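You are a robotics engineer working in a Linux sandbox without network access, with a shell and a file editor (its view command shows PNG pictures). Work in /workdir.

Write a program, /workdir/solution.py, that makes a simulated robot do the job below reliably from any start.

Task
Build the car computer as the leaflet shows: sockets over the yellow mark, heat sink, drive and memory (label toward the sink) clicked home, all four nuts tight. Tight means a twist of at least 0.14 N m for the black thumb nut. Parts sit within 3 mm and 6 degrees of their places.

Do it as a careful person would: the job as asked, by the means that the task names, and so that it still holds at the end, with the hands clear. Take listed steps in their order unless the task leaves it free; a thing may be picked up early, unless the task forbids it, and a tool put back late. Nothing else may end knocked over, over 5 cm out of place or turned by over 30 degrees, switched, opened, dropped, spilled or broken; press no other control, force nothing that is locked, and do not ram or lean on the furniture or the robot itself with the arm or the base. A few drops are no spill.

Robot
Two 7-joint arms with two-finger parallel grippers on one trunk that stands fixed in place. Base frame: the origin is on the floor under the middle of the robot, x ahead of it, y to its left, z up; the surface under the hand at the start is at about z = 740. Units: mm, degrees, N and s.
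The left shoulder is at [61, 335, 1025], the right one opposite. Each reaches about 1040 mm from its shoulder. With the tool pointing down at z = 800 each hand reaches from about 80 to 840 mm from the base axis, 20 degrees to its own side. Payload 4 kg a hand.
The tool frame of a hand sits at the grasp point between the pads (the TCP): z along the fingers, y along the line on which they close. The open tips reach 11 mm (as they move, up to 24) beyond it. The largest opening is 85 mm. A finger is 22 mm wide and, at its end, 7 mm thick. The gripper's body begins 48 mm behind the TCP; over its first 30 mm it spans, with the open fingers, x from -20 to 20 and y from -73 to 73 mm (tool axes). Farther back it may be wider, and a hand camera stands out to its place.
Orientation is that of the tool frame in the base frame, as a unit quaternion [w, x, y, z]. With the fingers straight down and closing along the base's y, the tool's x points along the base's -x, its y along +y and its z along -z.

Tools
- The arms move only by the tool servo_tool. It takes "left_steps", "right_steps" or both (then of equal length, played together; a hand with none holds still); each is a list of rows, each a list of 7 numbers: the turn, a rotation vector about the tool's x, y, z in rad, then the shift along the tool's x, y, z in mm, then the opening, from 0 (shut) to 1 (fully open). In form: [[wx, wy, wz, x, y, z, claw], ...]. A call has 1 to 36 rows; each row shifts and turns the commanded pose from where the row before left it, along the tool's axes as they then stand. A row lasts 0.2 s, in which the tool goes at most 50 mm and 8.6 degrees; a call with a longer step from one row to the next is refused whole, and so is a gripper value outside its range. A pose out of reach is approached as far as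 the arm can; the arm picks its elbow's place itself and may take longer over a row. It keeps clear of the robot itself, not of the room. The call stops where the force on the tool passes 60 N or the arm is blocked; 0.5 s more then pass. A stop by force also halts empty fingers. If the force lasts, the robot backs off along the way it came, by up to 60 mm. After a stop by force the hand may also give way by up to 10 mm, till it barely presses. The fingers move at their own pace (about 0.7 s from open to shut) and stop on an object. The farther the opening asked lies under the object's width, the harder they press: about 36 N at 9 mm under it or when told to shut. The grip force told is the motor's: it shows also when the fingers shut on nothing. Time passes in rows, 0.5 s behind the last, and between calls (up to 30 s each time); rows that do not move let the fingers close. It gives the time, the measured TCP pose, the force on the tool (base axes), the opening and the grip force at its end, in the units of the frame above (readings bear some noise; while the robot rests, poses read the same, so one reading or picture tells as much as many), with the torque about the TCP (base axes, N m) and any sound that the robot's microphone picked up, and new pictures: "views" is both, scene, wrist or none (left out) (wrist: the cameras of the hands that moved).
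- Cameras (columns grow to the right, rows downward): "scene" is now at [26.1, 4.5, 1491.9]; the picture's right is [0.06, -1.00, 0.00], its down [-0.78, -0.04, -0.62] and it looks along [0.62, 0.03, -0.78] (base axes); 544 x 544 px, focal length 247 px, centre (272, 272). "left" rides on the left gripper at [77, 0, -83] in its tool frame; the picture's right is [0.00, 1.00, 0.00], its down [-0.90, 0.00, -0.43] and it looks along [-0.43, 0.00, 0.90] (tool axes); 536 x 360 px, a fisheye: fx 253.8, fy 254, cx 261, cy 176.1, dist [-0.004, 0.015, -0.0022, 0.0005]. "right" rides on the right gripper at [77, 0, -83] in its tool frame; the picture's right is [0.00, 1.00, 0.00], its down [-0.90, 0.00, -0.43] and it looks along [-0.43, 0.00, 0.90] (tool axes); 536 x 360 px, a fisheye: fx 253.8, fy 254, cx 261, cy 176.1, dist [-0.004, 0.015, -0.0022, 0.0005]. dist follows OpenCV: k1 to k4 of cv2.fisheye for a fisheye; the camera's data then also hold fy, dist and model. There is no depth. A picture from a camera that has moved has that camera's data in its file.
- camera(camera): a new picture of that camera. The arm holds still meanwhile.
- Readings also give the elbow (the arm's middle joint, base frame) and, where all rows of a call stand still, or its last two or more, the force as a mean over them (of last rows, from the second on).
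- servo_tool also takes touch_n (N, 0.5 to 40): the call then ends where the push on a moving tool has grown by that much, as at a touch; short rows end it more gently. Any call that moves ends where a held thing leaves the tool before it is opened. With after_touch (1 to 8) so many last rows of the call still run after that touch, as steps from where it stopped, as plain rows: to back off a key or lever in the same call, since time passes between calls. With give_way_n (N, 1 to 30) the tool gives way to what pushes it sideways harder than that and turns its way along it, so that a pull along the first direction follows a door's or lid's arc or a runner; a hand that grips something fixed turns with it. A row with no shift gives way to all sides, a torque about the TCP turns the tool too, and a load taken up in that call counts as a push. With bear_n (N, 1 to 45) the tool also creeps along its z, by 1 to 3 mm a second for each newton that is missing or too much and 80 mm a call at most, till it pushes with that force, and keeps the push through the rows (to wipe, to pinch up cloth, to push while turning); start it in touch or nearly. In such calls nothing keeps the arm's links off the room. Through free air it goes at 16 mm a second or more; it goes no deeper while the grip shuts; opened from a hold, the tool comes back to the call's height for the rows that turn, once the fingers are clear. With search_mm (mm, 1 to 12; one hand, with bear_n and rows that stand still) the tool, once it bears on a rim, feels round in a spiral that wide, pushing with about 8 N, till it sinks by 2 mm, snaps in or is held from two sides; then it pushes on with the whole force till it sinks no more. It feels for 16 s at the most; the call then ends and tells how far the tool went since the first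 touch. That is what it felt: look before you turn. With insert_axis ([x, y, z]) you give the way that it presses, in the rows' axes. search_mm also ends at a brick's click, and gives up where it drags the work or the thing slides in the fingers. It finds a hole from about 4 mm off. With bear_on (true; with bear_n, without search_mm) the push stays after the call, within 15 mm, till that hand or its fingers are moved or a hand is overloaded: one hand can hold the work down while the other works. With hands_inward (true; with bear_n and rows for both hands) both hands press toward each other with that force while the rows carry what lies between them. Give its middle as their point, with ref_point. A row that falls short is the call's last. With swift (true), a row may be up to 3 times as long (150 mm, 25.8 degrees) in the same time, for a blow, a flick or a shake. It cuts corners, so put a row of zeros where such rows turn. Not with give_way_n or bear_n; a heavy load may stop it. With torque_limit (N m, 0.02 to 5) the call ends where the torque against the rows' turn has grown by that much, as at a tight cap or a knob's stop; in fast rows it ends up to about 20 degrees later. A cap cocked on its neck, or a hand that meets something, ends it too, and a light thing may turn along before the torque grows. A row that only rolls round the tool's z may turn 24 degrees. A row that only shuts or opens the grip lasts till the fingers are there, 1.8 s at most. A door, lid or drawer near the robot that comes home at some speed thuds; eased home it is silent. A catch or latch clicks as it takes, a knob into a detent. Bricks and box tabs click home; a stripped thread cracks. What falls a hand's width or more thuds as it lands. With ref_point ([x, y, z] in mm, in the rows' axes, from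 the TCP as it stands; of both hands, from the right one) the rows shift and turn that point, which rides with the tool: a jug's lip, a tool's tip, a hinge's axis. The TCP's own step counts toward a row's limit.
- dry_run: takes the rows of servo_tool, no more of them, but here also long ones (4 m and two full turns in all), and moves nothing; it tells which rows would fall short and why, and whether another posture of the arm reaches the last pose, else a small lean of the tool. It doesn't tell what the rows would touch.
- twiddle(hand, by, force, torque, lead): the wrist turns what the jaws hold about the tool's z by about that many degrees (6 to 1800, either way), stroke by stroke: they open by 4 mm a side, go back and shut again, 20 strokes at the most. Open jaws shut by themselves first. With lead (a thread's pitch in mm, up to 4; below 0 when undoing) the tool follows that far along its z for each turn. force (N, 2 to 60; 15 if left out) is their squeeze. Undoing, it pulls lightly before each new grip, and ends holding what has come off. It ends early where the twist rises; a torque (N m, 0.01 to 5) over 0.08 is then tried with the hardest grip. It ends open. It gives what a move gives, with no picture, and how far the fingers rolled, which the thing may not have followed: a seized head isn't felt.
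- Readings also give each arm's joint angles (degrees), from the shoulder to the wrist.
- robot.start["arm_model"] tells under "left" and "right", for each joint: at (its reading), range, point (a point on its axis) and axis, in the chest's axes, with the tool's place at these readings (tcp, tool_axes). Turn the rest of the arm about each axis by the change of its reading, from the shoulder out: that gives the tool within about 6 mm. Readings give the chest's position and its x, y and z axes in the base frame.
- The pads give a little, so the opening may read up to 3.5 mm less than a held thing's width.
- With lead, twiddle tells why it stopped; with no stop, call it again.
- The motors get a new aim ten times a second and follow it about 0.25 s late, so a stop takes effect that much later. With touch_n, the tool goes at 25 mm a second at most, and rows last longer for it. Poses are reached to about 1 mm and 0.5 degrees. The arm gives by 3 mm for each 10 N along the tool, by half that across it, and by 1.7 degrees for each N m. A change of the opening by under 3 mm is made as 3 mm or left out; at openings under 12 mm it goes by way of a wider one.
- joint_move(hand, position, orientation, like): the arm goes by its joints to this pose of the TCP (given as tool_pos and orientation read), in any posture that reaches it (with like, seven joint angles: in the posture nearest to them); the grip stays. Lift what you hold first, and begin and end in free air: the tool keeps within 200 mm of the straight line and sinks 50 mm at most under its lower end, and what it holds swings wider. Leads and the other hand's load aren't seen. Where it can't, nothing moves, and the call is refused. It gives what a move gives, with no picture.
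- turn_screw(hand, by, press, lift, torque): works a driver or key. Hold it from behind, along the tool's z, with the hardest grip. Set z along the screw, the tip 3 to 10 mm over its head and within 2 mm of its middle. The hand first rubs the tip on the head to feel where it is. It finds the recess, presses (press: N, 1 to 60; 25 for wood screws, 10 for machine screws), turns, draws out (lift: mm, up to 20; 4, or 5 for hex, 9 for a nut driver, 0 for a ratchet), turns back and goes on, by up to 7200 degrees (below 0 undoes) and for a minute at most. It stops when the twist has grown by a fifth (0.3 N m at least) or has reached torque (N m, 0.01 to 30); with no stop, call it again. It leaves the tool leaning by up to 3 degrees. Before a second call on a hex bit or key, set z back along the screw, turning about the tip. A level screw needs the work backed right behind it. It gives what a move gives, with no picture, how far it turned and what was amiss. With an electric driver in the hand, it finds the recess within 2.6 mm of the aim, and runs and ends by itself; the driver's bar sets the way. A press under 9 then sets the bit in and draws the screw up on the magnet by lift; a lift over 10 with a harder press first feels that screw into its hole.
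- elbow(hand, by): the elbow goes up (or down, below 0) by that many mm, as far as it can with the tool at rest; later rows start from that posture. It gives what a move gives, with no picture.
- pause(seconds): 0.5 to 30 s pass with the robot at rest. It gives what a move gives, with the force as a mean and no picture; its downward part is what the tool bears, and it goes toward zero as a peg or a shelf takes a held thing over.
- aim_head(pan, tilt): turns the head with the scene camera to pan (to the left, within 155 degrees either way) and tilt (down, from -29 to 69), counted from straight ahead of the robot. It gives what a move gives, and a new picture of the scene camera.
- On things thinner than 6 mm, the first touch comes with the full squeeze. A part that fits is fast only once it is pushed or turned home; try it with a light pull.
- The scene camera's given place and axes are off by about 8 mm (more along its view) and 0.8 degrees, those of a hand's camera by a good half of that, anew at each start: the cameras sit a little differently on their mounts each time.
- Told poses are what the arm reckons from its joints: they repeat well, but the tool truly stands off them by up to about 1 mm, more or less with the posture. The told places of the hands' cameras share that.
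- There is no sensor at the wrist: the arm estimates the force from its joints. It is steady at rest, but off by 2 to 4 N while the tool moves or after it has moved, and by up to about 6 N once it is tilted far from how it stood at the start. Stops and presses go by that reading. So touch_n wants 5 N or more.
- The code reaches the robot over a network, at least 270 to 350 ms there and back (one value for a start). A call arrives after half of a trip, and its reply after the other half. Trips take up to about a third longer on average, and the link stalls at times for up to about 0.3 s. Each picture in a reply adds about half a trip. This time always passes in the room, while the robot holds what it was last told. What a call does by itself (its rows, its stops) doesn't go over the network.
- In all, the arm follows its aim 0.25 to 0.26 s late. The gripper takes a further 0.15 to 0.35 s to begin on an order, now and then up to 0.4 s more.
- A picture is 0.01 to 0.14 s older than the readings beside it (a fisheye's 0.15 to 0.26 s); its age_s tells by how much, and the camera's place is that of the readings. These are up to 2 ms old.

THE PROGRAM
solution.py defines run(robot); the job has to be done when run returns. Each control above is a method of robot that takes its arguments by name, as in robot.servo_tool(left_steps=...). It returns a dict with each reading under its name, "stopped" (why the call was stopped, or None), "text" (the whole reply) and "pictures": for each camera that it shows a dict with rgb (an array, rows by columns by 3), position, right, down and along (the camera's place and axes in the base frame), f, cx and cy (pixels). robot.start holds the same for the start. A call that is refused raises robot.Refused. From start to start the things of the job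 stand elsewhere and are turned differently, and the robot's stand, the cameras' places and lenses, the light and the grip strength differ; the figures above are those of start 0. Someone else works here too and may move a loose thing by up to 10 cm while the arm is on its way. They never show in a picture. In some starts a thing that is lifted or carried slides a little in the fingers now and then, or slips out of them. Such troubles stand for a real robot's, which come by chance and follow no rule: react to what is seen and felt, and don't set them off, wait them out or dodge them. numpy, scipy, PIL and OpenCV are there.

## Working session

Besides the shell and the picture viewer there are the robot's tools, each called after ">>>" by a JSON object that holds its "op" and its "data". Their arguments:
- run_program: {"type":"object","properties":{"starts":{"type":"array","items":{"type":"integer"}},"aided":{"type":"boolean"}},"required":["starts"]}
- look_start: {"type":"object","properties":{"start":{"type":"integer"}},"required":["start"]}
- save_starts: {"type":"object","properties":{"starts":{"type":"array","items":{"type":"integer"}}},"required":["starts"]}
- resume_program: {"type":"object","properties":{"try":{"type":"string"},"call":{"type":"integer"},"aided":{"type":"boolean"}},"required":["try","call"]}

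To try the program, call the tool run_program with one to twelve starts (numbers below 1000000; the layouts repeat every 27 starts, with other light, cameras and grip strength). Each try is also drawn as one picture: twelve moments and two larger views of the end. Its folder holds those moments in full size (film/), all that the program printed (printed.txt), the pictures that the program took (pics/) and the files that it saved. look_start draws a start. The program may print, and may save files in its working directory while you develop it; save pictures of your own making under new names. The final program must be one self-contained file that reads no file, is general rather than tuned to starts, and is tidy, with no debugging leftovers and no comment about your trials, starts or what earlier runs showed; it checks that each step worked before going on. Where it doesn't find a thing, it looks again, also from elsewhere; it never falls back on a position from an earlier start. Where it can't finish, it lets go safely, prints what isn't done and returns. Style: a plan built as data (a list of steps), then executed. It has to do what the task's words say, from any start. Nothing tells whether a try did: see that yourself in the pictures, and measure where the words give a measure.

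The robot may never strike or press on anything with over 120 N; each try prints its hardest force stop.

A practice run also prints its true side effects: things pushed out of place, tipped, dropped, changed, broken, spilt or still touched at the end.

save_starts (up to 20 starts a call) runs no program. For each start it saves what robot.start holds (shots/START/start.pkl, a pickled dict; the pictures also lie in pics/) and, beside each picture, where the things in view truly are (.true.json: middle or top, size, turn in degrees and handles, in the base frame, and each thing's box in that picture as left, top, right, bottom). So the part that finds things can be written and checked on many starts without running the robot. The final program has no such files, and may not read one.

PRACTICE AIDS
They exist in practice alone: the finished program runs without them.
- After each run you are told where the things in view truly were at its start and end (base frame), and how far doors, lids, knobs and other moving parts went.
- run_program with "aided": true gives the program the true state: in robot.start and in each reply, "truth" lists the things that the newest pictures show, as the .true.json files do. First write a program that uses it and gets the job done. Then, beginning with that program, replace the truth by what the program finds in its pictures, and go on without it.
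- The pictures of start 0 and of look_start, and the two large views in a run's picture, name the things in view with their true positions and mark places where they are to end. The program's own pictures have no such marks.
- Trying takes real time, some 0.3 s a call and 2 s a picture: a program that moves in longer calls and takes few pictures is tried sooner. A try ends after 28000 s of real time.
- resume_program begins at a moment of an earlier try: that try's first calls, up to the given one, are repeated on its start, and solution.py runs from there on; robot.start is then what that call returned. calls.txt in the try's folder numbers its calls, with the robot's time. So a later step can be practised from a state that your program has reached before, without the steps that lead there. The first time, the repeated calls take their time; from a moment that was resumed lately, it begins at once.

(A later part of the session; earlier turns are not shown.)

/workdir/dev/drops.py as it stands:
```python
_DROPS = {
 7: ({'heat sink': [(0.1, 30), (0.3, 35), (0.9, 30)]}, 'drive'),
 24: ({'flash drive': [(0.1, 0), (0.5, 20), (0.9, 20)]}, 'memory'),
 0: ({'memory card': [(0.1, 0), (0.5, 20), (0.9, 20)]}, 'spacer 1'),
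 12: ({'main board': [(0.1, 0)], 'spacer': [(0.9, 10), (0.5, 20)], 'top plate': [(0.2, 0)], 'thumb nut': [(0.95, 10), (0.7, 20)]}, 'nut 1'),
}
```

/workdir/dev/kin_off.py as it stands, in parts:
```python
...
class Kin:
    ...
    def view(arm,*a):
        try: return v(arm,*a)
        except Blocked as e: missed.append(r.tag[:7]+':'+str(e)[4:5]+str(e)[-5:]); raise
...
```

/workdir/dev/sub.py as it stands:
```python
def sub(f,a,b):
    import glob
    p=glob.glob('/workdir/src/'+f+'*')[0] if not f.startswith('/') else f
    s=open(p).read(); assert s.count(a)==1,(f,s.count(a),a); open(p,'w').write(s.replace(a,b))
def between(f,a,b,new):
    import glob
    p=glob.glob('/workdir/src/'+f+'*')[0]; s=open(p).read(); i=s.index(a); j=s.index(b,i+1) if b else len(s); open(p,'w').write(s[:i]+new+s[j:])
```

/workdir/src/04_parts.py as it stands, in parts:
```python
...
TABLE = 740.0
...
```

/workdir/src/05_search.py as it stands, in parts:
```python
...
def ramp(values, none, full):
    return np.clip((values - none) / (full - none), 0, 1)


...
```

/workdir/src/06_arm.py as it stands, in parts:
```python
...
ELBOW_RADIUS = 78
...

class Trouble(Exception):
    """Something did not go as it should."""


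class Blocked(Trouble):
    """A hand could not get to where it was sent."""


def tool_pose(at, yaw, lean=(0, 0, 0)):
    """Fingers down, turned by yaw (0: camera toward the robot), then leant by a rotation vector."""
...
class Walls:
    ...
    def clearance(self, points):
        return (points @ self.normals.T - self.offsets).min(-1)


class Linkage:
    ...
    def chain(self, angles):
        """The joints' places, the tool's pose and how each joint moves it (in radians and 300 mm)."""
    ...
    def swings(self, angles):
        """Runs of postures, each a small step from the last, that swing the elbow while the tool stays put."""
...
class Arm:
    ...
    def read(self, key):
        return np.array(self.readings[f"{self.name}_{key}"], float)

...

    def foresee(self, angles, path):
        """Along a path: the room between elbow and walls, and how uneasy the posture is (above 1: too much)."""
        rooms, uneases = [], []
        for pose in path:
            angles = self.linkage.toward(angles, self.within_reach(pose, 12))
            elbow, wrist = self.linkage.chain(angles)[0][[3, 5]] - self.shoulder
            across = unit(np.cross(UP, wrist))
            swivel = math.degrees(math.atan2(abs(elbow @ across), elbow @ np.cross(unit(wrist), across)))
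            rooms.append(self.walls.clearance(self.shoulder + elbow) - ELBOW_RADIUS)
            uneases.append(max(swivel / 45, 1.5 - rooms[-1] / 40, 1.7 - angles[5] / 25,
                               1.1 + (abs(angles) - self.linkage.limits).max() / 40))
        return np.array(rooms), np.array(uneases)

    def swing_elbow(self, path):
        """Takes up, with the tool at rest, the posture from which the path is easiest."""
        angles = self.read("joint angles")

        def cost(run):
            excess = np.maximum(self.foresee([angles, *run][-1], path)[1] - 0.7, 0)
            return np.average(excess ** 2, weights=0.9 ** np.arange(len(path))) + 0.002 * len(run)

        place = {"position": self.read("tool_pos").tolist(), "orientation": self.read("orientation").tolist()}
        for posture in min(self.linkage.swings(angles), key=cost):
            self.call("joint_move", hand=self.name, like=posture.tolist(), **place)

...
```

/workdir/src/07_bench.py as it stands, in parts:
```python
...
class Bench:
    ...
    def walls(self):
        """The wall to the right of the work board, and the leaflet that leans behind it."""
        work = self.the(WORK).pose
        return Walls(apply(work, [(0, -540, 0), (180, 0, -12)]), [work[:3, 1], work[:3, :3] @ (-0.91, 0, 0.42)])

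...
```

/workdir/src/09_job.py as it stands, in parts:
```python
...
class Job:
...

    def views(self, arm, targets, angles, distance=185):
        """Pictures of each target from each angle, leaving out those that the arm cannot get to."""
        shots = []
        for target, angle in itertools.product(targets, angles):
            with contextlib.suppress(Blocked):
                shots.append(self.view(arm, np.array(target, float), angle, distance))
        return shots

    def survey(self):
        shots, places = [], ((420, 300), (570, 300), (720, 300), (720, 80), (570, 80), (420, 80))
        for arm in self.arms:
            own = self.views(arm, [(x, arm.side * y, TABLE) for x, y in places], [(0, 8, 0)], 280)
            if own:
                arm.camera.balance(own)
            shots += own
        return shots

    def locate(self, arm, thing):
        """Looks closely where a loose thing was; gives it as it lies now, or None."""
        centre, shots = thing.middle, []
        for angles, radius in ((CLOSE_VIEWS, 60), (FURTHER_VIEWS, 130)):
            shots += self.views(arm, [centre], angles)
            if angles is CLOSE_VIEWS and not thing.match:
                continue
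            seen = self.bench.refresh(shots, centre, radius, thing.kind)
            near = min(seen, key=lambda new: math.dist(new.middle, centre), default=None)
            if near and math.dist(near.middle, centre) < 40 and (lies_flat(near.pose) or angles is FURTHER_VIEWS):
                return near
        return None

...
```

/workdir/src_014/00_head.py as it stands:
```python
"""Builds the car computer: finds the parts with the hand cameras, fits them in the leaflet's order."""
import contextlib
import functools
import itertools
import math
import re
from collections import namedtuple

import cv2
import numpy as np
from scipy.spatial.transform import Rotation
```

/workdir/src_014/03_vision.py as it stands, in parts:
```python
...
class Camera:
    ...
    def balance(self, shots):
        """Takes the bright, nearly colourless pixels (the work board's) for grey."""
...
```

```bash
cd /workdir; python3 - <<'EOF'
exec(open('dev/sub.py').read())
sub('06','''    def foresee(self, angles, path):''','''    def elbow_room(self, angles):
        return self.walls.clearance(self.linkage.chain(angles)[0][3]) - ELBOW_RADIUS

    def foresee(self, angles, path):''')
sub('06','''            rooms.append(self.walls.clearance(self.shoulder + elbow) - ELBOW_RADIUS)
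''','''            rooms.append(self.elbow_room(angles))
''')
sub('06','''        for posture in min(self.linkage.swings(angles), key=cost):
''','''        least = min(self.elbow_room(angles), 25)
        runs = [run for run in self.linkage.swings(angles) if all(self.elbow_room(step) >= least for step in run)]
        for posture in min(runs, key=cost):
''')
between('09','    def views(self','    def locate','''    def views(self, arm, targets, angles, distance=185):
        """Pictures of each target from each angle, leaving out those that the arm cannot get to."""
        shots = []
        for target, angle in itertools.product(targets, angles):
            with contextlib.suppress(Blocked):
                shots.append(self.view(arm, np.array(target, float), angle, distance))
        return shots

    def survey(self):
        shots, places = [], ((420, 300), (570, 300), (720, 300), (720, 80), (570, 80), (420, 80))
        for arm in self.arms:
            own = self.views(arm, [(x, arm.side * y, TABLE) for x, y in places], [(0, 8, 0)], 280)
            if own:
                arm.camera.balance(own)
            shots += own
        return shots

''')
EOF
cat src/03_vision.py src/05_search.py
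```

```text
# ---------------------------------------------------------------- pictures and edge fitting

# The hand camera's nominal pose in the tool frame.
CAMERA_IN_TOOL = frame((77.0, 0.0, -82.5), spin((0, 1, 0), -25.5) @ spin(UP, 90))


class Camera:
    """What is learnt about a hand camera: its mount's correction and how it renders grey."""

    def __init__(self):
        self.mount, self.correction = np.zeros(6), np.eye(4)
        self.grey = np.log([155.0, 148.0, 130.0])

    def remount(self, mount):
        self.mount, self.correction = np.array(mount), nudged(np.eye(4), mount)

    def balance(self, shots):
        """Takes the bright, nearly colourless pixels (the work board's) for grey."""
        logs = np.log(np.concatenate([shot.image[:200:3, 100:-100:3].reshape(-1, 3) for shot in shots]) + 4)
        logs = logs[logs[:, 1] > np.median(logs[:, 1]) - 0.2]
        for tolerance in (0.16, 0.08):
            offset = logs - self.grey
            neutral = np.abs(offset - offset[:, 1:2]).max(1) < tolerance
            if neutral.sum() > 500:
                self.grey = np.median(logs[neutral], axis=0)


class Shot:
    """A hand camera's picture."""

    def __init__(self, picture, camera, opening):
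        u, _, vt = np.linalg.svd(np.array([picture["right"], picture["down"], picture["along"]]).T)
        self.told = frame(picture["position"], u @ vt)
        self.tool = self.told @ inverse(CAMERA_IN_TOOL)
        self.camera = camera
        self.focus = np.array([picture["f"], picture["fy"]])
        self.centre = np.array([picture["cx"], picture["cy"]])
        self.lens = np.r_[picture["dist"][::-1], 1.0]
        self.image = cv2.GaussianBlur(np.asarray(picture["rgb"], np.float32), (0, 0), 0.6)
        self.covers = [(finger_solids(opening), self.tool)]

    @property
    def pose(self):
        return self.told @ self.camera.correction

    def pixels(self, local):
        """Where points given in the camera's frame show."""
        radius = np.maximum(np.hypot(local[..., 0], local[..., 1]), 1e-9)
        angle = np.arctan2(radius, local[..., 2])
        scale = angle * np.polyval(self.lens, angle * angle) / radius
        return local[..., :2] * scale[..., None] * self.focus + self.centre

    def project(self, points):
        return self.pixels(apply(inverse(self.pose), points))

    def rays(self, pixels):
        xy = (np.asarray(pixels, float) - self.centre) / self.focus
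        radius = np.maximum(np.linalg.norm(xy, axis=-1, keepdims=True), 1e-9)
        angle = radius
        for _ in range(4):
            angle = radius / np.polyval(self.lens, angle * angle)
        return np.concatenate([xy / radius * np.sin(angle), np.cos(angle)], -1) @ self.pose[:3, :3].T

    def on_level(self, pixels, z):
        """Where the rays of these pixels meet the level z."""
        rays, eye = self.rays(pixels), self.pose[:3, 3]
        return eye + rays * (z - eye[2]) / np.minimum(rays[..., 2:], -1e-3)

    def sees(self, points, covers=(), margin=2.0):
        """Which points lie in the picture and are not behind the gripper or another cover."""
        pixels = self.project(points)
        size = np.array(self.image.shape[1::-1])
        seen = ((pixels > 5) & (pixels < size - 6)).all(1) & (np.hypot(*(pixels - self.centre).T) < 255)
        for solids, pose in [*self.covers, *covers]:
            seen &= ~hidden(solids, pose, self.pose[:3, 3], points, margin)
        return seen


def sample(image, pixels):
    pixels = pixels.astype(np.float32)
    return cv2.remap(image, pixels[..., 0], pixels[..., 1], cv2.INTER_CUBIC, borderMode=cv2.BORDER_REPLICATE)


class Edges:
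    """The picture's edges that lie nearest to a thing's outline at a guessed pose."""

    def __init__(self, shot, solids, pose, reach, covers=()):
        eye = shot.pose[:3, 3]
        pieces = [(*piece, np.tile(TINTS[solid.tint], (len(piece[0]), 1)))
                  for solid in solids if solid.tint for piece in solid.outline(apply(inverse(pose), eye))]
        points, tangents, inward, tints = (np.concatenate(column) for column in zip(*pieces))
        world = apply(pose, points)
        keep = shot.sees(world, covers) & ~hidden(solids, pose, eye, world, -0.15)
        points, tangents, inward, tints = points[keep], tangents[keep], inward[keep], tints[keep]
        self.shot, self.expected = shot, len(points)
        self.points, self.pixels, self.normals = np.zeros((0, 3)), np.zeros((0, 2)), np.zeros((0, 2))
        if not len(points):
            return
        pixels = shot.project(world[keep])
        along = unit(shot.project(apply(pose, points + 0.1 * tangents)) - pixels)
        normals = along[:, ::-1] * (1, -1)
        normals *= np.sign(((shot.project(apply(pose, points + 0.1 * inward)) - pixels) * normals).sum(1))[:, None]
        offsets = np.arange(-reach - 2, reach + 2.01, 0.5)
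        line = pixels[:, None] + offsets[:, None] * normals[:, None]
        colours = sum(sample(shot.image, line + k * along[:, None]) for k in (-0.8, 0, 0.8)) / 3
        slope = np.linalg.norm(colours[:, 4:-2] - colours[:, 2:-4], axis=2)
        logs = np.log(np.maximum(colours, 0) + 8)
        change = logs[:, 6:] - logs[:, :-6]
        score = np.where(tints.any(1)[:, None], (change * tints[:, None]).sum(2), np.abs(change).mean(2))
        offsets = offsets[3:-3]
        peak = np.zeros(slope.shape, bool)
        peak[:, 1:-1] = (slope[:, 1:-1] >= slope[:, :-2]) & (slope[:, 1:-1] > slope[:, 2:])
        score = np.where(peak & (score > 0.07) & (slope > 2.5),
                         np.sqrt(np.abs(score) * slope) * np.exp(-0.5 * (offsets / (reach + 0.5)) ** 2), 0)
        rows = np.flatnonzero(score.max(1) > 0)
        best = score[rows].argmax(1)
        before, at, after = slope[rows, best - 1], slope[rows, best], slope[rows, best + 1]
        shift = offsets[best] + 0.25 * (before - after) / np.minimum(before - 2 * at + after, -1e-6)
        self.points, self.normals = points[rows], normals[rows]
        self.pixels = pixels[rows] + shift[:, None] * normals[rows]

    def misses(self, pose):
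        """How many pixels the outline at this pose lies off each edge."""
        return ((self.shot.project(apply(pose, self.points)) - self.pixels) * self.normals).sum(1)


def solve(misses, start, prior, softness, rounds=3):
    """Robust Gauss-Newton: small misses(x) in pixels, against the pull of prior(x) in sigmas."""
    x, probes = np.array(start, float), np.eye(len(start)) * 1e-3
    for _ in range(rounds):
        miss, pull = misses(x), prior(x)
        weight = 1 / (1 + (miss / softness) ** 2) / max(softness, 0.7) ** 2
        slopes = np.array([misses(x + probe) - miss for probe in probes]) / 1e-3
        pulls = np.array([prior(x + probe) - pull for probe in probes]) / 1e-3
        x -= np.linalg.solve((slopes * weight) @ slopes.T + pulls @ pulls.T + 1e-6 * np.eye(len(x)),
                             (slopes * weight) @ miss + pulls @ pull)
    return x


def fit(solids, guess, shots, slack, reaches=(6, 4, 2.5, 1.5, 1.5), covers=(), pivot=None, step=np.zeros(6)):
    """The pose that lays the solids' outlines on the pictures' edges, and the share that matches.

    slack: how far (mm and degrees) it may plausibly be off the guess, along and about the pivot frame's axes.
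    """
    pivot = frame(apply(guess, corners_of(solids).mean(0))) if pivot is None else pivot
    local = inverse(pivot) @ guess
    for reach in reaches:
        edges = [Edges(shot, solids, nudged(pivot, step) @ local, reach, covers) for shot in shots]
        step = solve(lambda x: np.concatenate([e.misses(nudged(pivot, x) @ local) for e in edges]),
                     step, lambda x: x / slack, reach / 3)
    pose = nudged(pivot, step) @ local
    close = sum((np.abs(e.misses(pose)) < 0.9).sum() for e in edges)
    return pose, close / max(sum(e.expected for e in edges), 25)


def fit_widely(solids, guess, shots, slack, covers=(), pivot=None, good=0.9):
    """As fit, but while the match is not good it starts afresh from other poses within the slack."""
    best = fit(solids, guess, shots, slack, (4, 2.5, 1.5, 1.5), covers, pivot)
    for step in np.random.default_rng(2).normal(0, 0.8, (16, 6)) * slack:
        if best[1] >= good:
            break
        other = fit(solids, guess, shots, slack, (4, 2.5, 1.5, 1.5), covers, pivot, step)
        if other[1] > best[1] + 0.03:
            best = other
    return best


def calibrate(things, shots):
    """Refines a camera's mount together with the (solids, pose) pairs that its shots show."""
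    camera, poses = shots[0].camera, [pose for _, pose in things]
    slack = np.r_[4, 4, 4, 0.5, 0.5, 0.5, np.full(6 * len(poses), 50.0)]
    for reach in (12, 9, 6, 4, 3, 2, 1.5, 1.5):
        edges = [[Edges(shot, solids, pose, reach) for shot in shots] for (solids, _), pose in zip(things, poses)]

        def misses(x):
            camera.remount(x[:6])
            return np.concatenate([e.misses(nudged(pose, step))
                                   for pose, step, seen in zip(poses, x[6:].reshape(-1, 6), edges) for e in seen])

        x = solve(misses, np.r_[camera.mount, np.zeros(6 * len(poses))], lambda x: x / slack, reach / 3)
        share = (np.abs(misses(x)) < 0.9).sum() / max(sum(e.expected for seen in edges for e in seen), 25)
        poses = [nudged(pose, step) for pose, step in zip(poses, x[6:].reshape(-1, 6))]
    return poses, share


# ---------------------------------------------------------------- finding things

def ramp(values, none, full):
    return np.clip((values - none) / (full - none), 0, 1)


def colour_maps(shot):
    """How surely each pixel has each colour."""
    logs = np.log(shot.image + 4) - shot.camera.grey.astype(np.float32)
    level, red, blue = logs[..., 1], logs[..., 0] - logs[..., 1], logs[..., 2] - logs[..., 1]
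    plain = ramp(blue, -0.33, -0.2) * ramp(red, -0.3, -0.18) * ramp(red, 0.4, 0.28)
    neutral = ramp(np.maximum(np.abs(red), np.abs(blue)), 0.2, 0.1)
    return {
        "brass": ramp(blue, -0.5, -0.8) * ramp(red, -0.1, 0.05),
        "green": ramp(red, -0.08, -0.25) * ramp(blue, 0.1, -0.05),
        "blue": np.maximum(ramp(blue - red, 0.1, 0.45) * ramp(blue, -0.05, 0.15), 0.6 * ramp(level, -1.5, -2) * plain),
        "red": ramp(red, 0.5, 0.8) * ramp(blue, -0.7, -0.45),
        "dark": ramp(level, -0.4, -0.95) * plain,
        "slate": ramp(level, -0.25, -0.5) * neutral,
        "grey": ramp(level, -0.7, -0.4) * neutral,
        "wood": ramp(np.abs(red - 0.27), 0.2, 0.12) * ramp(np.abs(blue + 0.37), 0.27, 0.17),
    }


def open_view(shot):
    """Which pixels show the room rather than the gripper or the lens's rim."""
    height, width = shot.image.shape[:2]
    pixels = np.stack(np.meshgrid(np.arange(2, width, 4), np.arange(2, height, 4)), -1).reshape(-1, 2)
    seen = shot.sees(shot.pose[:3, 3] + 200 * shot.rays(pixels), margin=3).reshape(height // 4, -1)
    return cv2.resize(seen.astype(np.float32), (width, height), interpolation=cv2.INTER_NEAREST)


class Votes:
    """For a grid of points over the table, the share of the shots that see each colour there.

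    `floor` holds, for each column of the grid, the top of what is known to lie there.
    """

    STEP, RISE = 2.5, 4.0

    def __init__(self, shots, low, high, top):
        self.shots, self.low = shots, np.array([*low, TABLE + 0.5])
        self.steps = np.array([self.STEP, self.STEP, self.RISE])
        self.shape = tuple(np.ceil((np.array([*high, top]) - self.low) / self.steps).astype(int))
        self.floor = np.full(self.shape[:2], TABLE, np.float32)
        views, self.colours = np.zeros(self.shape, np.float32), {}
        for shot in shots:
            first, last = (np.clip(self.cell(shot.pose[:3, 3] + r)[:2], 0, self.shape[:2]) for r in (-330, 330))
            if (last <= first).any():
                continue
            window = np.s_[first[0]:last[0], first[1]:last[1]]
            ground = self.place(np.stack(np.mgrid[(*window, slice(1))], -1))[:, :, 0]
            pixels = np.stack([shot.project(ground + level * self.RISE * UP).astype(np.float32)
                               for level in range(self.shape[2])], 2).reshape(len(ground), -1, 2)
            usable = open_view(shot)

            def gather(values):
                return cv2.remap(values * usable, pixels, None, cv2.INTER_LINEAR).reshape(*ground.shape[:2], -1)

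            views[window] += gather(1)
            for colour, values in colour_maps(shot).items():
                self.colours.setdefault(colour, np.zeros(self.shape, np.float32))[window] += gather(values)
        for values in self.colours.values():
            values /= np.maximum(views, 1.5)

    def cell(self, points):
        return np.round((points - self.low) / self.steps).astype(int)

    def place(self, cells):
        return self.low + cells * self.steps

    def at(self, colour, points):
        cells = np.clip(self.cell(points), 0, np.array(self.shape) - 1)
        return self.colours[colour][cells[..., 0], cells[..., 1], cells[..., 2]]

    def explain(self, thing):
        """Builds a known thing into the floor and takes out the votes that it accounts for."""
        for solid in thing.kind.solids:
            corners = apply(thing.pose, solid.corners())
            outline = cv2.convexHull(self.cell(corners)[:, 1::-1].astype(np.int32))
            top = np.sort(corners[:, 2])[len(corners) // 2]
            self.floor = np.maximum(self.floor, cv2.fillConvexPoly(np.zeros_like(self.floor), outline, top))
        if thing.kind is WORK:
            return
        corners = thing.points
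        first, last = np.clip(self.cell(np.array([corners.min(0) - 12, corners.max(0) + 15])), 0, self.shape)
        window = tuple(slice(a, b) for a, b in zip(first, last))
        points = apply(inverse(thing.pose), self.place(np.stack(np.mgrid[window], -1)))
        shape, points = points.shape[:3], points.reshape(-1, 3)
        outside = (thing.kind.distance(points) > 2.5).reshape(shape)
        for values in self.colours.values():
            values[window] *= outside
        for solid, colour, _ in thing.kind.marks:
            self.colours[colour][window] *= (solid.distance(points) > 10).reshape(shape)

    def template(self, kind, rest):
        """The (points, colour, weight) whose votes add up to the score of a pose."""
        patches = [(apply(rest, points), colour, weight) for points, colour, weight in kind.patches]
        body, shell = patches[0][0][:, 2], apply(rest, kind.shell)
        shell = shell[(shell[:, 2] > body.min()) & (shell[:, 2] < body.max())][:64]
        return [*patches, (shell, patches[0][1], -1)]

    def score(self, kind, pose):
        return sum(weight * self.at(colour, points).mean() for points, colour, weight in self.template(kind, pose))

    def search(self, kind, rests, least, allowed=None):
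        """Yields, best first, the places where the kind's colours show, each as poses sorted by their score."""
        stride, pad, levels = 1 + int(kind.size / 70), int(max(kind.size, 100) / self.STEP) + 10, self.shape[2]
        above = np.minimum((self.floor[..., None] - TABLE) / self.RISE + np.arange(5), levels - 1).astype(int)
        density = np.take_along_axis(self.colours[kind.patches[0][1]], above, 2).max(2)
        cells = stride * np.argwhere(cv2.blur(density, (int(kind.size / 3),) * 2)[::stride, ::stride] > 0.25)
        if allowed:
            cells = cells[allowed(self.low[:2] + self.STEP * cells)]
        if not len(cells):
            return
        floor = np.pad(cv2.erode(self.floor, np.ones((5, 5))), pad, constant_values=TABLE)
        padded = {colour: np.pad(self.colours[colour], ((pad, pad), (pad, pad), (0, 0)))
                  for _, colour, _ in kind.patches}
        origins = (cells + pad) @ (floor.shape[1], 1)

        def columns(points):
            return origins + (np.round(points[:, :2] / self.STEP).astype(int) @ (floor.shape[1], 1))[:, None]

        scores, heights = np.zeros((2, len(rests), len(cells)), np.float32)
        for score, height, rest in zip(scores, heights, rests):
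            feet = apply(rest, kind.feet).astype(np.float32)
            height += (floor.take(columns(feet)) - feet[:, 2:]).max(0) + feet[:, 2].min()
            for points, colour, weight in self.template(kind, rest):
                level = np.clip((height + (points[:, 2:] - self.low[2])) / self.RISE + 0.5, 0, levels - 1)
                score += weight * padded[colour].take(columns(points) * levels + level.astype(int)).mean(0)
        places = self.low[:2] + self.STEP * cells
        while scores.max() > least:
            away = np.linalg.norm(places - places[scores.max(0).argmax()], axis=1)
            near = np.flatnonzero(away < 8 + kind.size / 10)
            best = near[scores[:, near].argmax(1)]
            order = np.argsort(-scores[np.arange(len(best)), best])
            yield [shifted(rests[k], np.r_[places[best[k]], heights[k, best[k]]]) for k in order]
            scores[:, away < 0.8 * kind.size + 5] = 0


class Thing:
    def __init__(self, kind, pose, match=0.0):
        self.kind, self.pose, self.match, self.fitted = kind, pose, match, False

    @property
    def middle(self):
        return apply(self.pose, self.kind.middle)

    @property
    def points(self):
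        return apply(self.pose, self.kind.points)

    def distance(self, points):
        return self.kind.distance(apply(inverse(self.pose), points))

    def covers(self, point):
        """Whether the point is over or under the thing."""
        return (np.abs(apply(inverse(self.pose), point))[:2] < self.kind.bounds.high[:2]).all()

    def lose(self):
        """Notes that it has fallen: it is to be looked for round the place under it."""
        self.pose, self.match = self.kind.resting(np.eye(3), np.r_[self.middle[:2], TABLE]), 0.0


def covers_of(things):
    return [(thing.kind.solids, thing.pose) for thing in things]


def best_shots(shots, point, count):
    seeing = [shot for shot in shots if shot.sees(np.array([point]))[0]]
    return sorted(seeing, key=lambda shot: np.linalg.norm(shot.pose[:3, 3] - point))[:count]


def lies_flat(pose):
    return np.abs(pose[2, :3]).max() > 0.9993


def resting_slack(pose):
    """How far a thing may be off a resting pose: little in height and tilt where it lies flat."""
    return (3, 3, 0.3, 0.3, 0.3, 8) if lies_flat(pose) else (3, 3, 3, 7, 7, 8)


def plausible(kind, pose, others):
    """Whether a thing at this pose neither floats nor lies inside another."""
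    body, points = apply(pose, kind.patches[0][0]), apply(pose, kind.points)
    if any((other.distance(body) < -0.5).mean() > 0.2 for other in others):
        return False
    return points[:, 2].min() < TABLE + 4 or any(other.distance(points).min() < 4 for other in others)


def recognise(kind, guesses, votes, others):
    """Of the guessed poses, the one whose outline and colours best match the pictures; or None."""
    middle = apply(guesses[0], kind.middle)
    shots = best_shots(votes.shots, middle, 3 if kind.size < 45 else 5)
    others = [other for other in others if other.distance(np.array([middle]))[0] < kind.size + 30]
    classes = [list(itertools.islice((guess for guess in guesses if lies_flat(guess) == level
                                      and (kind is BASE or plausible(kind, guess, others))), 7))
               for level in (True, False)]
    if not shots or not any(classes):
        return None

    def judged(pose, share):
        points = apply(pose, kind.points)
        sunk = max([TABLE - points[:, 2].min(), *(-other.distance(points).min() for other in others)])
        doubt = 0.05 * np.clip(sunk - 2, 0, 4) + 0.06 * (not lies_flat(pose))
        return Thing(kind, pose, share + 0.5 * votes.score(kind, pose) - doubt)

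    covers = covers_of(others)
    trials = [(Thing(kind, guess), resting_slack(guess)) for guess in classes[0] + classes[1]]
    for reaches, keep in (((6, 4, 2) if kind.size < 100 else (14, 10, 6, 4, 2), 4), ((3, 2, 1.5), 1)):
        trials = [(judged(*fit(kind.solids, thing.pose, shots, slack, reaches, covers)), slack)
                  for thing, slack in trials]
        trials = sorted(trials, key=lambda trial: -trial[0].match)[:keep]
    best, slack = trials[0]
    if kind.size < 45 and best.match > 0.5:
        other = judged(*fit_widely(kind.solids, best.pose, shots, slack, covers, good=0.85))
        best = other if other.match > best.match else best
    return best
```

```bash
cd /workdir; python3 - <<'EOF'
exec(open('dev/sub.py').read())
sub('05','''        for values in self.colours.values():
            values /= np''','''        if not self.colours:
            raise Trouble("the cameras could not get a view of the place")
        for values in self.colours.values():
            values /= np''')
sub('05','''        "wood": ramp(np.abs(red - 0.27), 0.2, 0.12) * ramp(np.abs(blue + 0.37), 0.27, 0.17),
''','')
sub('06','''class Trouble(Exception):
    """Something did not go as it should."""


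class Blocked(Trouble):
    """A hand could not get to where it was sent."""


''','')
open('src/00_head.py','a').write('''class Trouble(Exception):
    """Something did not go as it should."""


class Blocked(Trouble):
    """A hand could not get to where it was sent."""


''')
EOF
grep -n '"wood"' src/*; tail -15 src/00_head.py; dev/mk.sh "dev/hooks.py dev/starts.py dev/drops.py"; python3 dev/kin_off.py 7
```

```text
from collections import namedtuple

import cv2
import numpy as np
from scipy.spatial.transform import Rotation


class Trouble(Exception):
    """Something did not go as it should."""


class Blocked(Trouble):
    """A hand could not get to where it was sent."""


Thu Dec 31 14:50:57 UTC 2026
7 room 62 (finding the parts) lim 19 j6 27 elbow 1197 rows 1649 swings 1 [] missed [] []
```

>>> {"op": "run_program", "data": {"starts": [15,7], "aided": true}}

```text
start 15: the program ran to its end; ended at 1597 s after 474 calls; force stops 0; side effects: none; picture: runs/017_start15/film.png
truly, at the start (base frame, mm): computer base plate middle [588.0, 22.0, 789.0], turned -90.0 degrees; main board middle [672.0, 222.0, 771.0], turned -90.0 degrees; top plate with fan middle [673.0, -178.0, 771.0], turned -90.0 degrees; brass spacer middle [591.0, -209.0, 774.0], turned -118.0 degrees; brass spacer middle [409.0, -120.0, 762.0], turned -43.0 degrees; brass spacer middle [476.0, -49.0, 774.0], turned -73.0 degrees; brass spacer middle [432.0, 22.0, 762.0], turned -145.0 degrees; blue heat sink middle [458.0, 252.0, 762.0], turned -6.0 degrees; blue memory card middle [568.0, 267.0, 768.0], turned -90.0 degrees; red flash drive middle [508.0, 267.0, 771.0], turned -90.0 degrees; black thumb nut middle [420.0, -81.0, 747.0], turned -157.0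 degrees; black thumb nut middle [438.0, -15.0, 747.0], turned -58.0 degrees; black thumb nut middle [546.0, -302.0, 747.0], turned 140.0 degrees; black thumb nut middle [493.0, -319.0, 747.0], turned -75.0 degrees; grey work board middle [608.0, 22.0, 753.0], turned -90.0 degrees; green work shorts middle [582.0, 481.0, 773.0], its own corners (two of the hem, then the upper outer ends) [[572.0, 435.0, 741.0], [701.0, 444.0, 741.0], [700.0, 549.0, 745.0], [552.0, 574.0, 742.0]], the middle of its top edge [658.0, 501.0, 741.0], 18% lying open
truly, at the end (base frame, mm): computer base plate middle [589.0, 23.0, 789.0], turned -90.0 degrees; main board middle [589.0, 23.0, 777.0], turned -90.0 degrees; top plate with fan middle [589.0, 23.0, 823.0], turned -90.0 degrees; brass spacer middle [545.0, -31.0, 792.0], turned -96.0 degrees; brass spacer middle [633.0, -31.0, 792.0], turned -30.0 degrees; blue memory card middle [629.0, 23.0, 786.0], turned -90.0 degrees; red flash drive middle [589.0, -10.0, 789.0], turned -90.0 degrees; black thumb nut middle [545.0, -31.0, 825.0], turned -177.0 degrees; black thumb nut middle [632.0, 77.0, 825.0], turned -69.0 degrees; black thumb nut middle [544.0, 77.0, 825.0], turned 71.0 degrees; black thumb nut middle [633.0, -31.0, 825.0], turned -80.0 degrees; green work shorts middle [582.0, 481.0, 773.0], its own corners (two of the hem, then the upper outer ends) [[572.0, 435.0, 741.0], [701.0, 444.0, 741.0], [700.0, 549.0, 745.0], [552.0, 574.0, 742.0]], the middle of its top edge [658.0, 501.0, 741.0], 18% lying open
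The computer is built.

start 7: the program ran to its end; ended at 691 s after 351 calls; force stops 0; side effects: none; picture: runs/017_start7/film.png
truly, at the start (base frame, mm): computer base plate middle [588.0, 22.0, 789.0], turned -90.0 degrees; main board middle [672.0, 222.0, 771.0], turned -90.0 degrees; top plate with fan middle [673.0, -178.0, 771.0], turned -90.0 degrees; brass spacer middle [424.0, -41.0, 762.0], turned 156.0 degrees; brass spacer middle [565.0, -294.0, 762.0], turned -180.0 degrees; brass spacer middle [442.0, -159.0, 762.0], turned -49.0 degrees; brass spacer middle [414.0, -69.0, 762.0], turned -66.0 degrees; blue heat sink middle [426.0, 186.0, 753.0], turned 130.0 degrees; blue memory card middle [568.0, 267.0, 768.0], turned -90.0 degrees; red flash drive middle [508.0, 267.0, 771.0], turned -90.0 degrees; black thumb nut middle [451.0, -108.0, 747.0], turned -170.0 degrees; black thumb nut middle [440.0, -6.0, 747.0], turned -93.0 degrees; black thumb nut middle [454.0, -240.0, 747.0], turned 107.0 degrees; black thumb nut middle [543.0, -246.0, 759.0], turned -113.0 degrees; grey work board middle [608.0, 22.0, 753.0], turned -90.0 degrees; green work shorts middle [582.0, 481.0, 773.0], its own corners (two of the hem, then the upper outer ends) [[572.0, 435.0, 741.0], [701.0, 444.0, 741.0], [700.0, 548.0, 745.0], [552.0, 574.0, 742.0]], the middle of its top edge [658.0, 501.0, 741.0], 18% lying open
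truly, at the end (base frame, mm): computer base plate middle [589.0, 22.0, 789.0], turned -90.0 degrees; main board middle [589.0, 21.0, 777.0], turned -90.0 degrees; top plate with fan middle [673.0, -178.0, 771.0], turned -90.0 degrees; brass spacer middle [424.0, -41.0, 762.0], turned 156.0 degrees; brass spacer middle [565.0, -294.0, 762.0], turned -180.0 degrees; brass spacer middle [442.0, -159.0, 762.0], turned -49.0 degrees; brass spacer middle [414.0, -69.0, 762.0], turned -66.0 degrees; blue heat sink middle [589.0, 37.0, 785.0], turned 180.0 degrees; blue memory card middle [568.0, 267.0, 768.0], turned -90.0 degrees; red flash drive middle [589.0, -12.0, 789.0], turned -91.0 degrees; black thumb nut middle [451.0, -108.0, 747.0], turned -170.0 degrees; black thumb nut middle [440.0, -6.0, 747.0], turned -93.0 degrees; black thumb nut middle [454.0, -240.0, 747.0], turned 107.0 degrees; black thumb nut middle [543.0, -246.0, 759.0], turned -113.0 degrees; green work shorts middle [582.0, 481.0, 773.0], its own corners (two of the hem, then the upper outer ends) [[572.0, 435.0, 741.0], [701.0, 444.0, 741.0], [700.0, 548.0, 745.0], [552.0, 574.0, 742.0]], the middle of its top edge [658.0, 501.0, 741.0], 18% lying open
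heat sink: dropped on purpose
heat sink: dropped on purpose
heat sink: dropped on purpose
The computer is built.
```

```bash
cd /workdir; ls runs | tail -4; grep -vE '^\[[0-9|]+\]   [lr] (servo|joint)' runs/017_start7/log.txt | cut -c1-210 | sed -n '20,90p'
```

```text
016_start7
016_start8
017_start15
017_start7
[82|130]        spacer(424.0,-40.7,739.4 y7.2 t0.2) m1.24 vs[0,0,-0 y156.0 T0]
[82|130]        spacer(565.8,-295.5,740.1 y-6.2 t0.6) m1.23 vs[1,-1,1 y-180.0 T0]
[82|130]        thumb nut(451.3,-108.3,739.1 y-0.1 t0.1) m1.31 vs[0,-0,-0 y-170.0 T0]
[82|130]        thumb nut(440.1,-5.9,739.8 y-0.0 t0.0) m1.22 vs[0,0,0 y-93.0 T0]
[82|130]        thumb nut(454.4,-240.4,739.6 y-0.0 t0.1) m1.17 vs[0,-0,0 y107.0 T0]
[82|130]        thumb nut(543.2,-245.9,751.6 y0.6 t0.0) m1.11 vs[0,0,0 y-113.0 T0]
[82|130] === finding the parts done cpu 32
[82|130] === begin base plate
[82|130] === base plate done cpu 0
[82|130] === begin main board
[88|164]  refresh #26,27 cpu 2.7 main board(673.1,222.5,762.4 y-0.2 t0.9) m1.16 vs[1,1,-1 y-90.0 T0] | loose {'he': 1, 'sp': 4, 'th': 5}
[88|164]  route final=True cpu 0.0
[88|164]  PICK left main board cost 7 (673.1,222.5,762.4 y-0.2 t0.9) -> (588.2,22.9,768.9 y-0.1 t0.0) lean 1,0 grasp [ 0. 16. 23.]
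[90|170]  measure #28 main board True share 0.66 moved [-0.5  0.6  0.4] 0.5deg -> (672.6,223.1,762.8 y0.0 t0.5)  vs[0,1,-1 y-90.0 T0]
[96|181]  hold #29 share 0.76 change [0.2 0.  0.2] [0.5 0.6 0.1] total [0.4 0.  0.1] [0.5 0.6 0.1]  vs[-0,1,-0 y-90.0 T1]
[96|181]  measure #29 base plate True share 0.85 moved [ 0.  -0.2  0.1] 0.1deg -> (588.2,22.7,757.4 y-0.1 t0.0)  vs[0,1,-1 y-90.0 T0]
[98|183]  hold #30 share 0.74 change [-0.  -0.1 -0. ] [0.  0.1 0. ] total [ 0.4 -0.   0.1] [0.5 0.6 0.1]  vs[-0,1,0 y-90.0 T0]
[98|183]  measure #30 base plate True share 0.94 moved [0.2 0.1 0. ] 0.1deg -> (588.4,22.8,757.4 y-0.2 t0.0)  vs[0,1,-1 y-90.0 T0]
[99|184]  home [587.8  39.  791.8]
[109|203]  measure #31,32 base plate True share 0.86 moved [ 0.  -0.  -0.6] 0.1deg -> (588.4,22.7,756.9 y-0.1 t0.1)  vs[0,1,-1 y-90.0 T0]
[109|203]  height_in #31,32 main board 0.1 share 0.72  vs[0,1,-1 y-90.0 T0]
[109|203] === main board done cpu 3
[109|203] === begin heat sink
[115|212]  refresh #33,34 cpu 1.7 heat sink(425.9,187.0,739.2 y39.7 t1.4) m1.38 vs[0,1,-1 y130.0 T0] | loose {'he': 1, 'sp': 4, 'th': 5}
[115|212]  route final=True cpu 0.0
[115|212]  PICK left heat sink cost 5 (425.9,187.0,739.2 y39.7 t1.4) -> (588.5,38.7,771.5 y89.9 t0.0) lean 1,0 grasp [ 0.   0.  30.6]
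[117|218]  measure #35 heat sink True share 0.99 moved [-0.   0.1  0.2] 0.1deg -> (425.9,187.1,739.4 y39.8 t1.4)  vs[0,1,-1 y130.0 T0]
[125|233]  DROPPED heat sink [433.5 181.  873.5]
[125|233] !! heat sink: dropped on purpose
[125|233]  recover
[131|244]  swing left cpu 0.3 [-22.6  18.8 -40.7 135.2  -2.2   4.2  38.8] -> [ 34.6  14.6  28.7 137.1 -78.7  22.  115. ]
[135|251]  swing left cpu 0.2 [ 50.2  56.4  48.4  59.8 -36.3  81.   48.9] -> [ 42.4  52.4  27.6  58.9 -19.8  76.6  39.8]
[138|255]  measure #36,37 main board True share 0.80 moved [ 0.  0. -0.] 0.3deg -> (588.4,22.8,768.4 y-0.3 t0.1)  vs[0,1,-1 y-90.0 T0]
[138|255]  height_in #36,37 heat sink None share 0.29  vs[156,-141,-90 y128.0 T30]
[147|274]  height_in #36,37,38,39,40 heat sink None share 0.28  vs[156,-141,-90 y128.0 T30]
[162|304]  refresh #41,42,43,44,45 cpu 6.5 heat sink(424.8,176.4,739.0 y3.5 t1.1) m1.31 vs[-8,-4,-122 y128.0 T30] | loose {'he': 1, 'sp': 4, 'th': 5}
[162|304]  route final=True cpu 0.0
[162|304]  PICK left heat sink cost 5 (424.8,176.4,739.0 y-86.5 t1.1) -> (588.5,38.8,771.4 y-90.3 t0.0) lean 1,0 grasp [ 0.   0.  30.6]
[164|316]  measure #46 heat sink True share 0.98 moved [-0.2 -0.   0.1] 0.2deg -> (424.6,176.3,739.2 y-86.5 t1.0)  vs[-8,-4,-122 y128.0 T30]
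[172|330]  DROPPED heat sink [436.4 157.9 875.3]
[172|330] !! heat sink: dropped on purpose
[172|330]  recover
[178|340]  measure #47,48 main board True share 0.71 moved [ 0.2 -0.1 -0.1] 0.1deg -> (588.6,22.6,768.3 y-0.3 t0.1)  vs[0,1,-1 y-90.0 T0]
[178|340]  height_in #47,48 heat sink None share 0.22  vs[220,-93,31 y-130.0 T0]
[187|359]  height_in #47,48,49,50,51 heat sink None share 0.33  vs[220,-93,31 y-130.0 T0]
[202|389]  refresh #52,53,54,55,56 cpu 4.9 heat sink(368.7,133.2,739.7 y49.6 t0.0) m1.25 vs[-0,1,-0 y-130.0 T0] | loose {'he': 1, 'sp': 4, 'th': 5}
[209|407]  refresh #57,58 cpu 1.6 heat sink(368.6,132.2,738.8 y50.3 t0.2) m1.26 vs[-0,0,-1 y-130.0 T0] | loose {'he': 1, 'sp': 4, 'th': 5}
[209|407]  route final=True cpu 0.0
[209|407]  PICK right heat sink cost 1 (368.6,132.2,738.8 y140.3 t0.2) -> (588.7,38.6,771.3 y89.7 t0.0) lean 0,0 grasp [ 0.   0.  30.6]
[211|412]  measure #59 heat sink True share 0.97 moved [ 0.2 -0.2  0.6] 0.4deg -> (368.8,132.0,739.4 y140.0 t0.3)  vs[-0,0,-1 y-130.0 T0]
[219|427]  DROPPED heat sink [558.8  58.8 873.2]
[219|427] !! heat sink: dropped on purpose
[219|427]  recover
[226|439]  measure #60,61 main board True share 0.70 moved [-1.3 -0.1  0.4] 0.1deg -> (587.4,22.5,768.8 y-0.2 t0.3)  vs[0,1,-1 y-90.0 T0]
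[226|439]  height_in #60,61 heat sink None share 0.22  vs[-25,134,12 y99.0 T29]
[235|458]  height_in #60,61,62,63,64 heat sink None share 0.32  vs[-25,134,12 y99.0 T29]
[250|488]  refresh #65,66,67,68,69 cpu 6.7 | loose {'he': 0, 'sp': 4, 'th': 5}
[287|541] stock #70-81 cpu 15 cloth 6
[287|541]        work board(607.7,21.5,752.0 y0.1 t0.0) m1.24 vs[-0,-1,-1 y-90.0 T0]
[287|541]        base plate(587.4,22.5,757.2 y-0.2 t0.3) m1.37 vs[-1,1,-1 y-90.0 T0]
[287|541]        main board(587.4,22.5,768.8 y-0.2 t0.3) m1.00 vs[0,1,-1 y-90.0 T0]
[287|541]        heat sink(612.7,-101.7,760.0 y9.1 t26.7) m1.15 vs[-0,-1,-1 y99.0 T29]
[287|541]        top plate(672.9,-177.6,762.9 y91.3 t0.9) m0.73 vs[-0,0,-3 y-90.0 T0]
[287|541]        flash drive(508.6,267.9,753.0 y0.9 t0.2) m0.92 vs[1,1,-1 y-90.0 T0]
[287|541]        memory card(568.8,268.1,753.1 y-0.6 t0.5) m1.10 vs[1,1,0 y-90.0 T0]
[287|541]        spacer(442.3,-159.9,739.4 y-8.0 t0.3) m1.29 vs[0,-1,-0 y-49.0 T0]
[287|541]        spacer(413.8,-69.7,739.0 y-4.8 t0.4) m1.24 vs[-0,-1,-1 y-66.0 T0]
[287|541]        spacer(565.8,-295.3,739.9 y-2.3 t0.5) m1.21 vs[1,-1,0 y-180.0 T0]
[287|541]        spacer(424.1,-41.3,739.2 y3.1 t0.3) m1.18 vs[0,-0,-0 y156.0 T0]
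[287|541]        thumb nut(451.2,-108.3,739.2 y-5.1 t0.1) m1.32 vs[0,-0,-0 y-170.0 T0]
[287|541]        thumb nut(440.3,-6.0,739.5 y-43.9 t1.1) m1.24 vs[0,0,0 y-93.0 T0]
```

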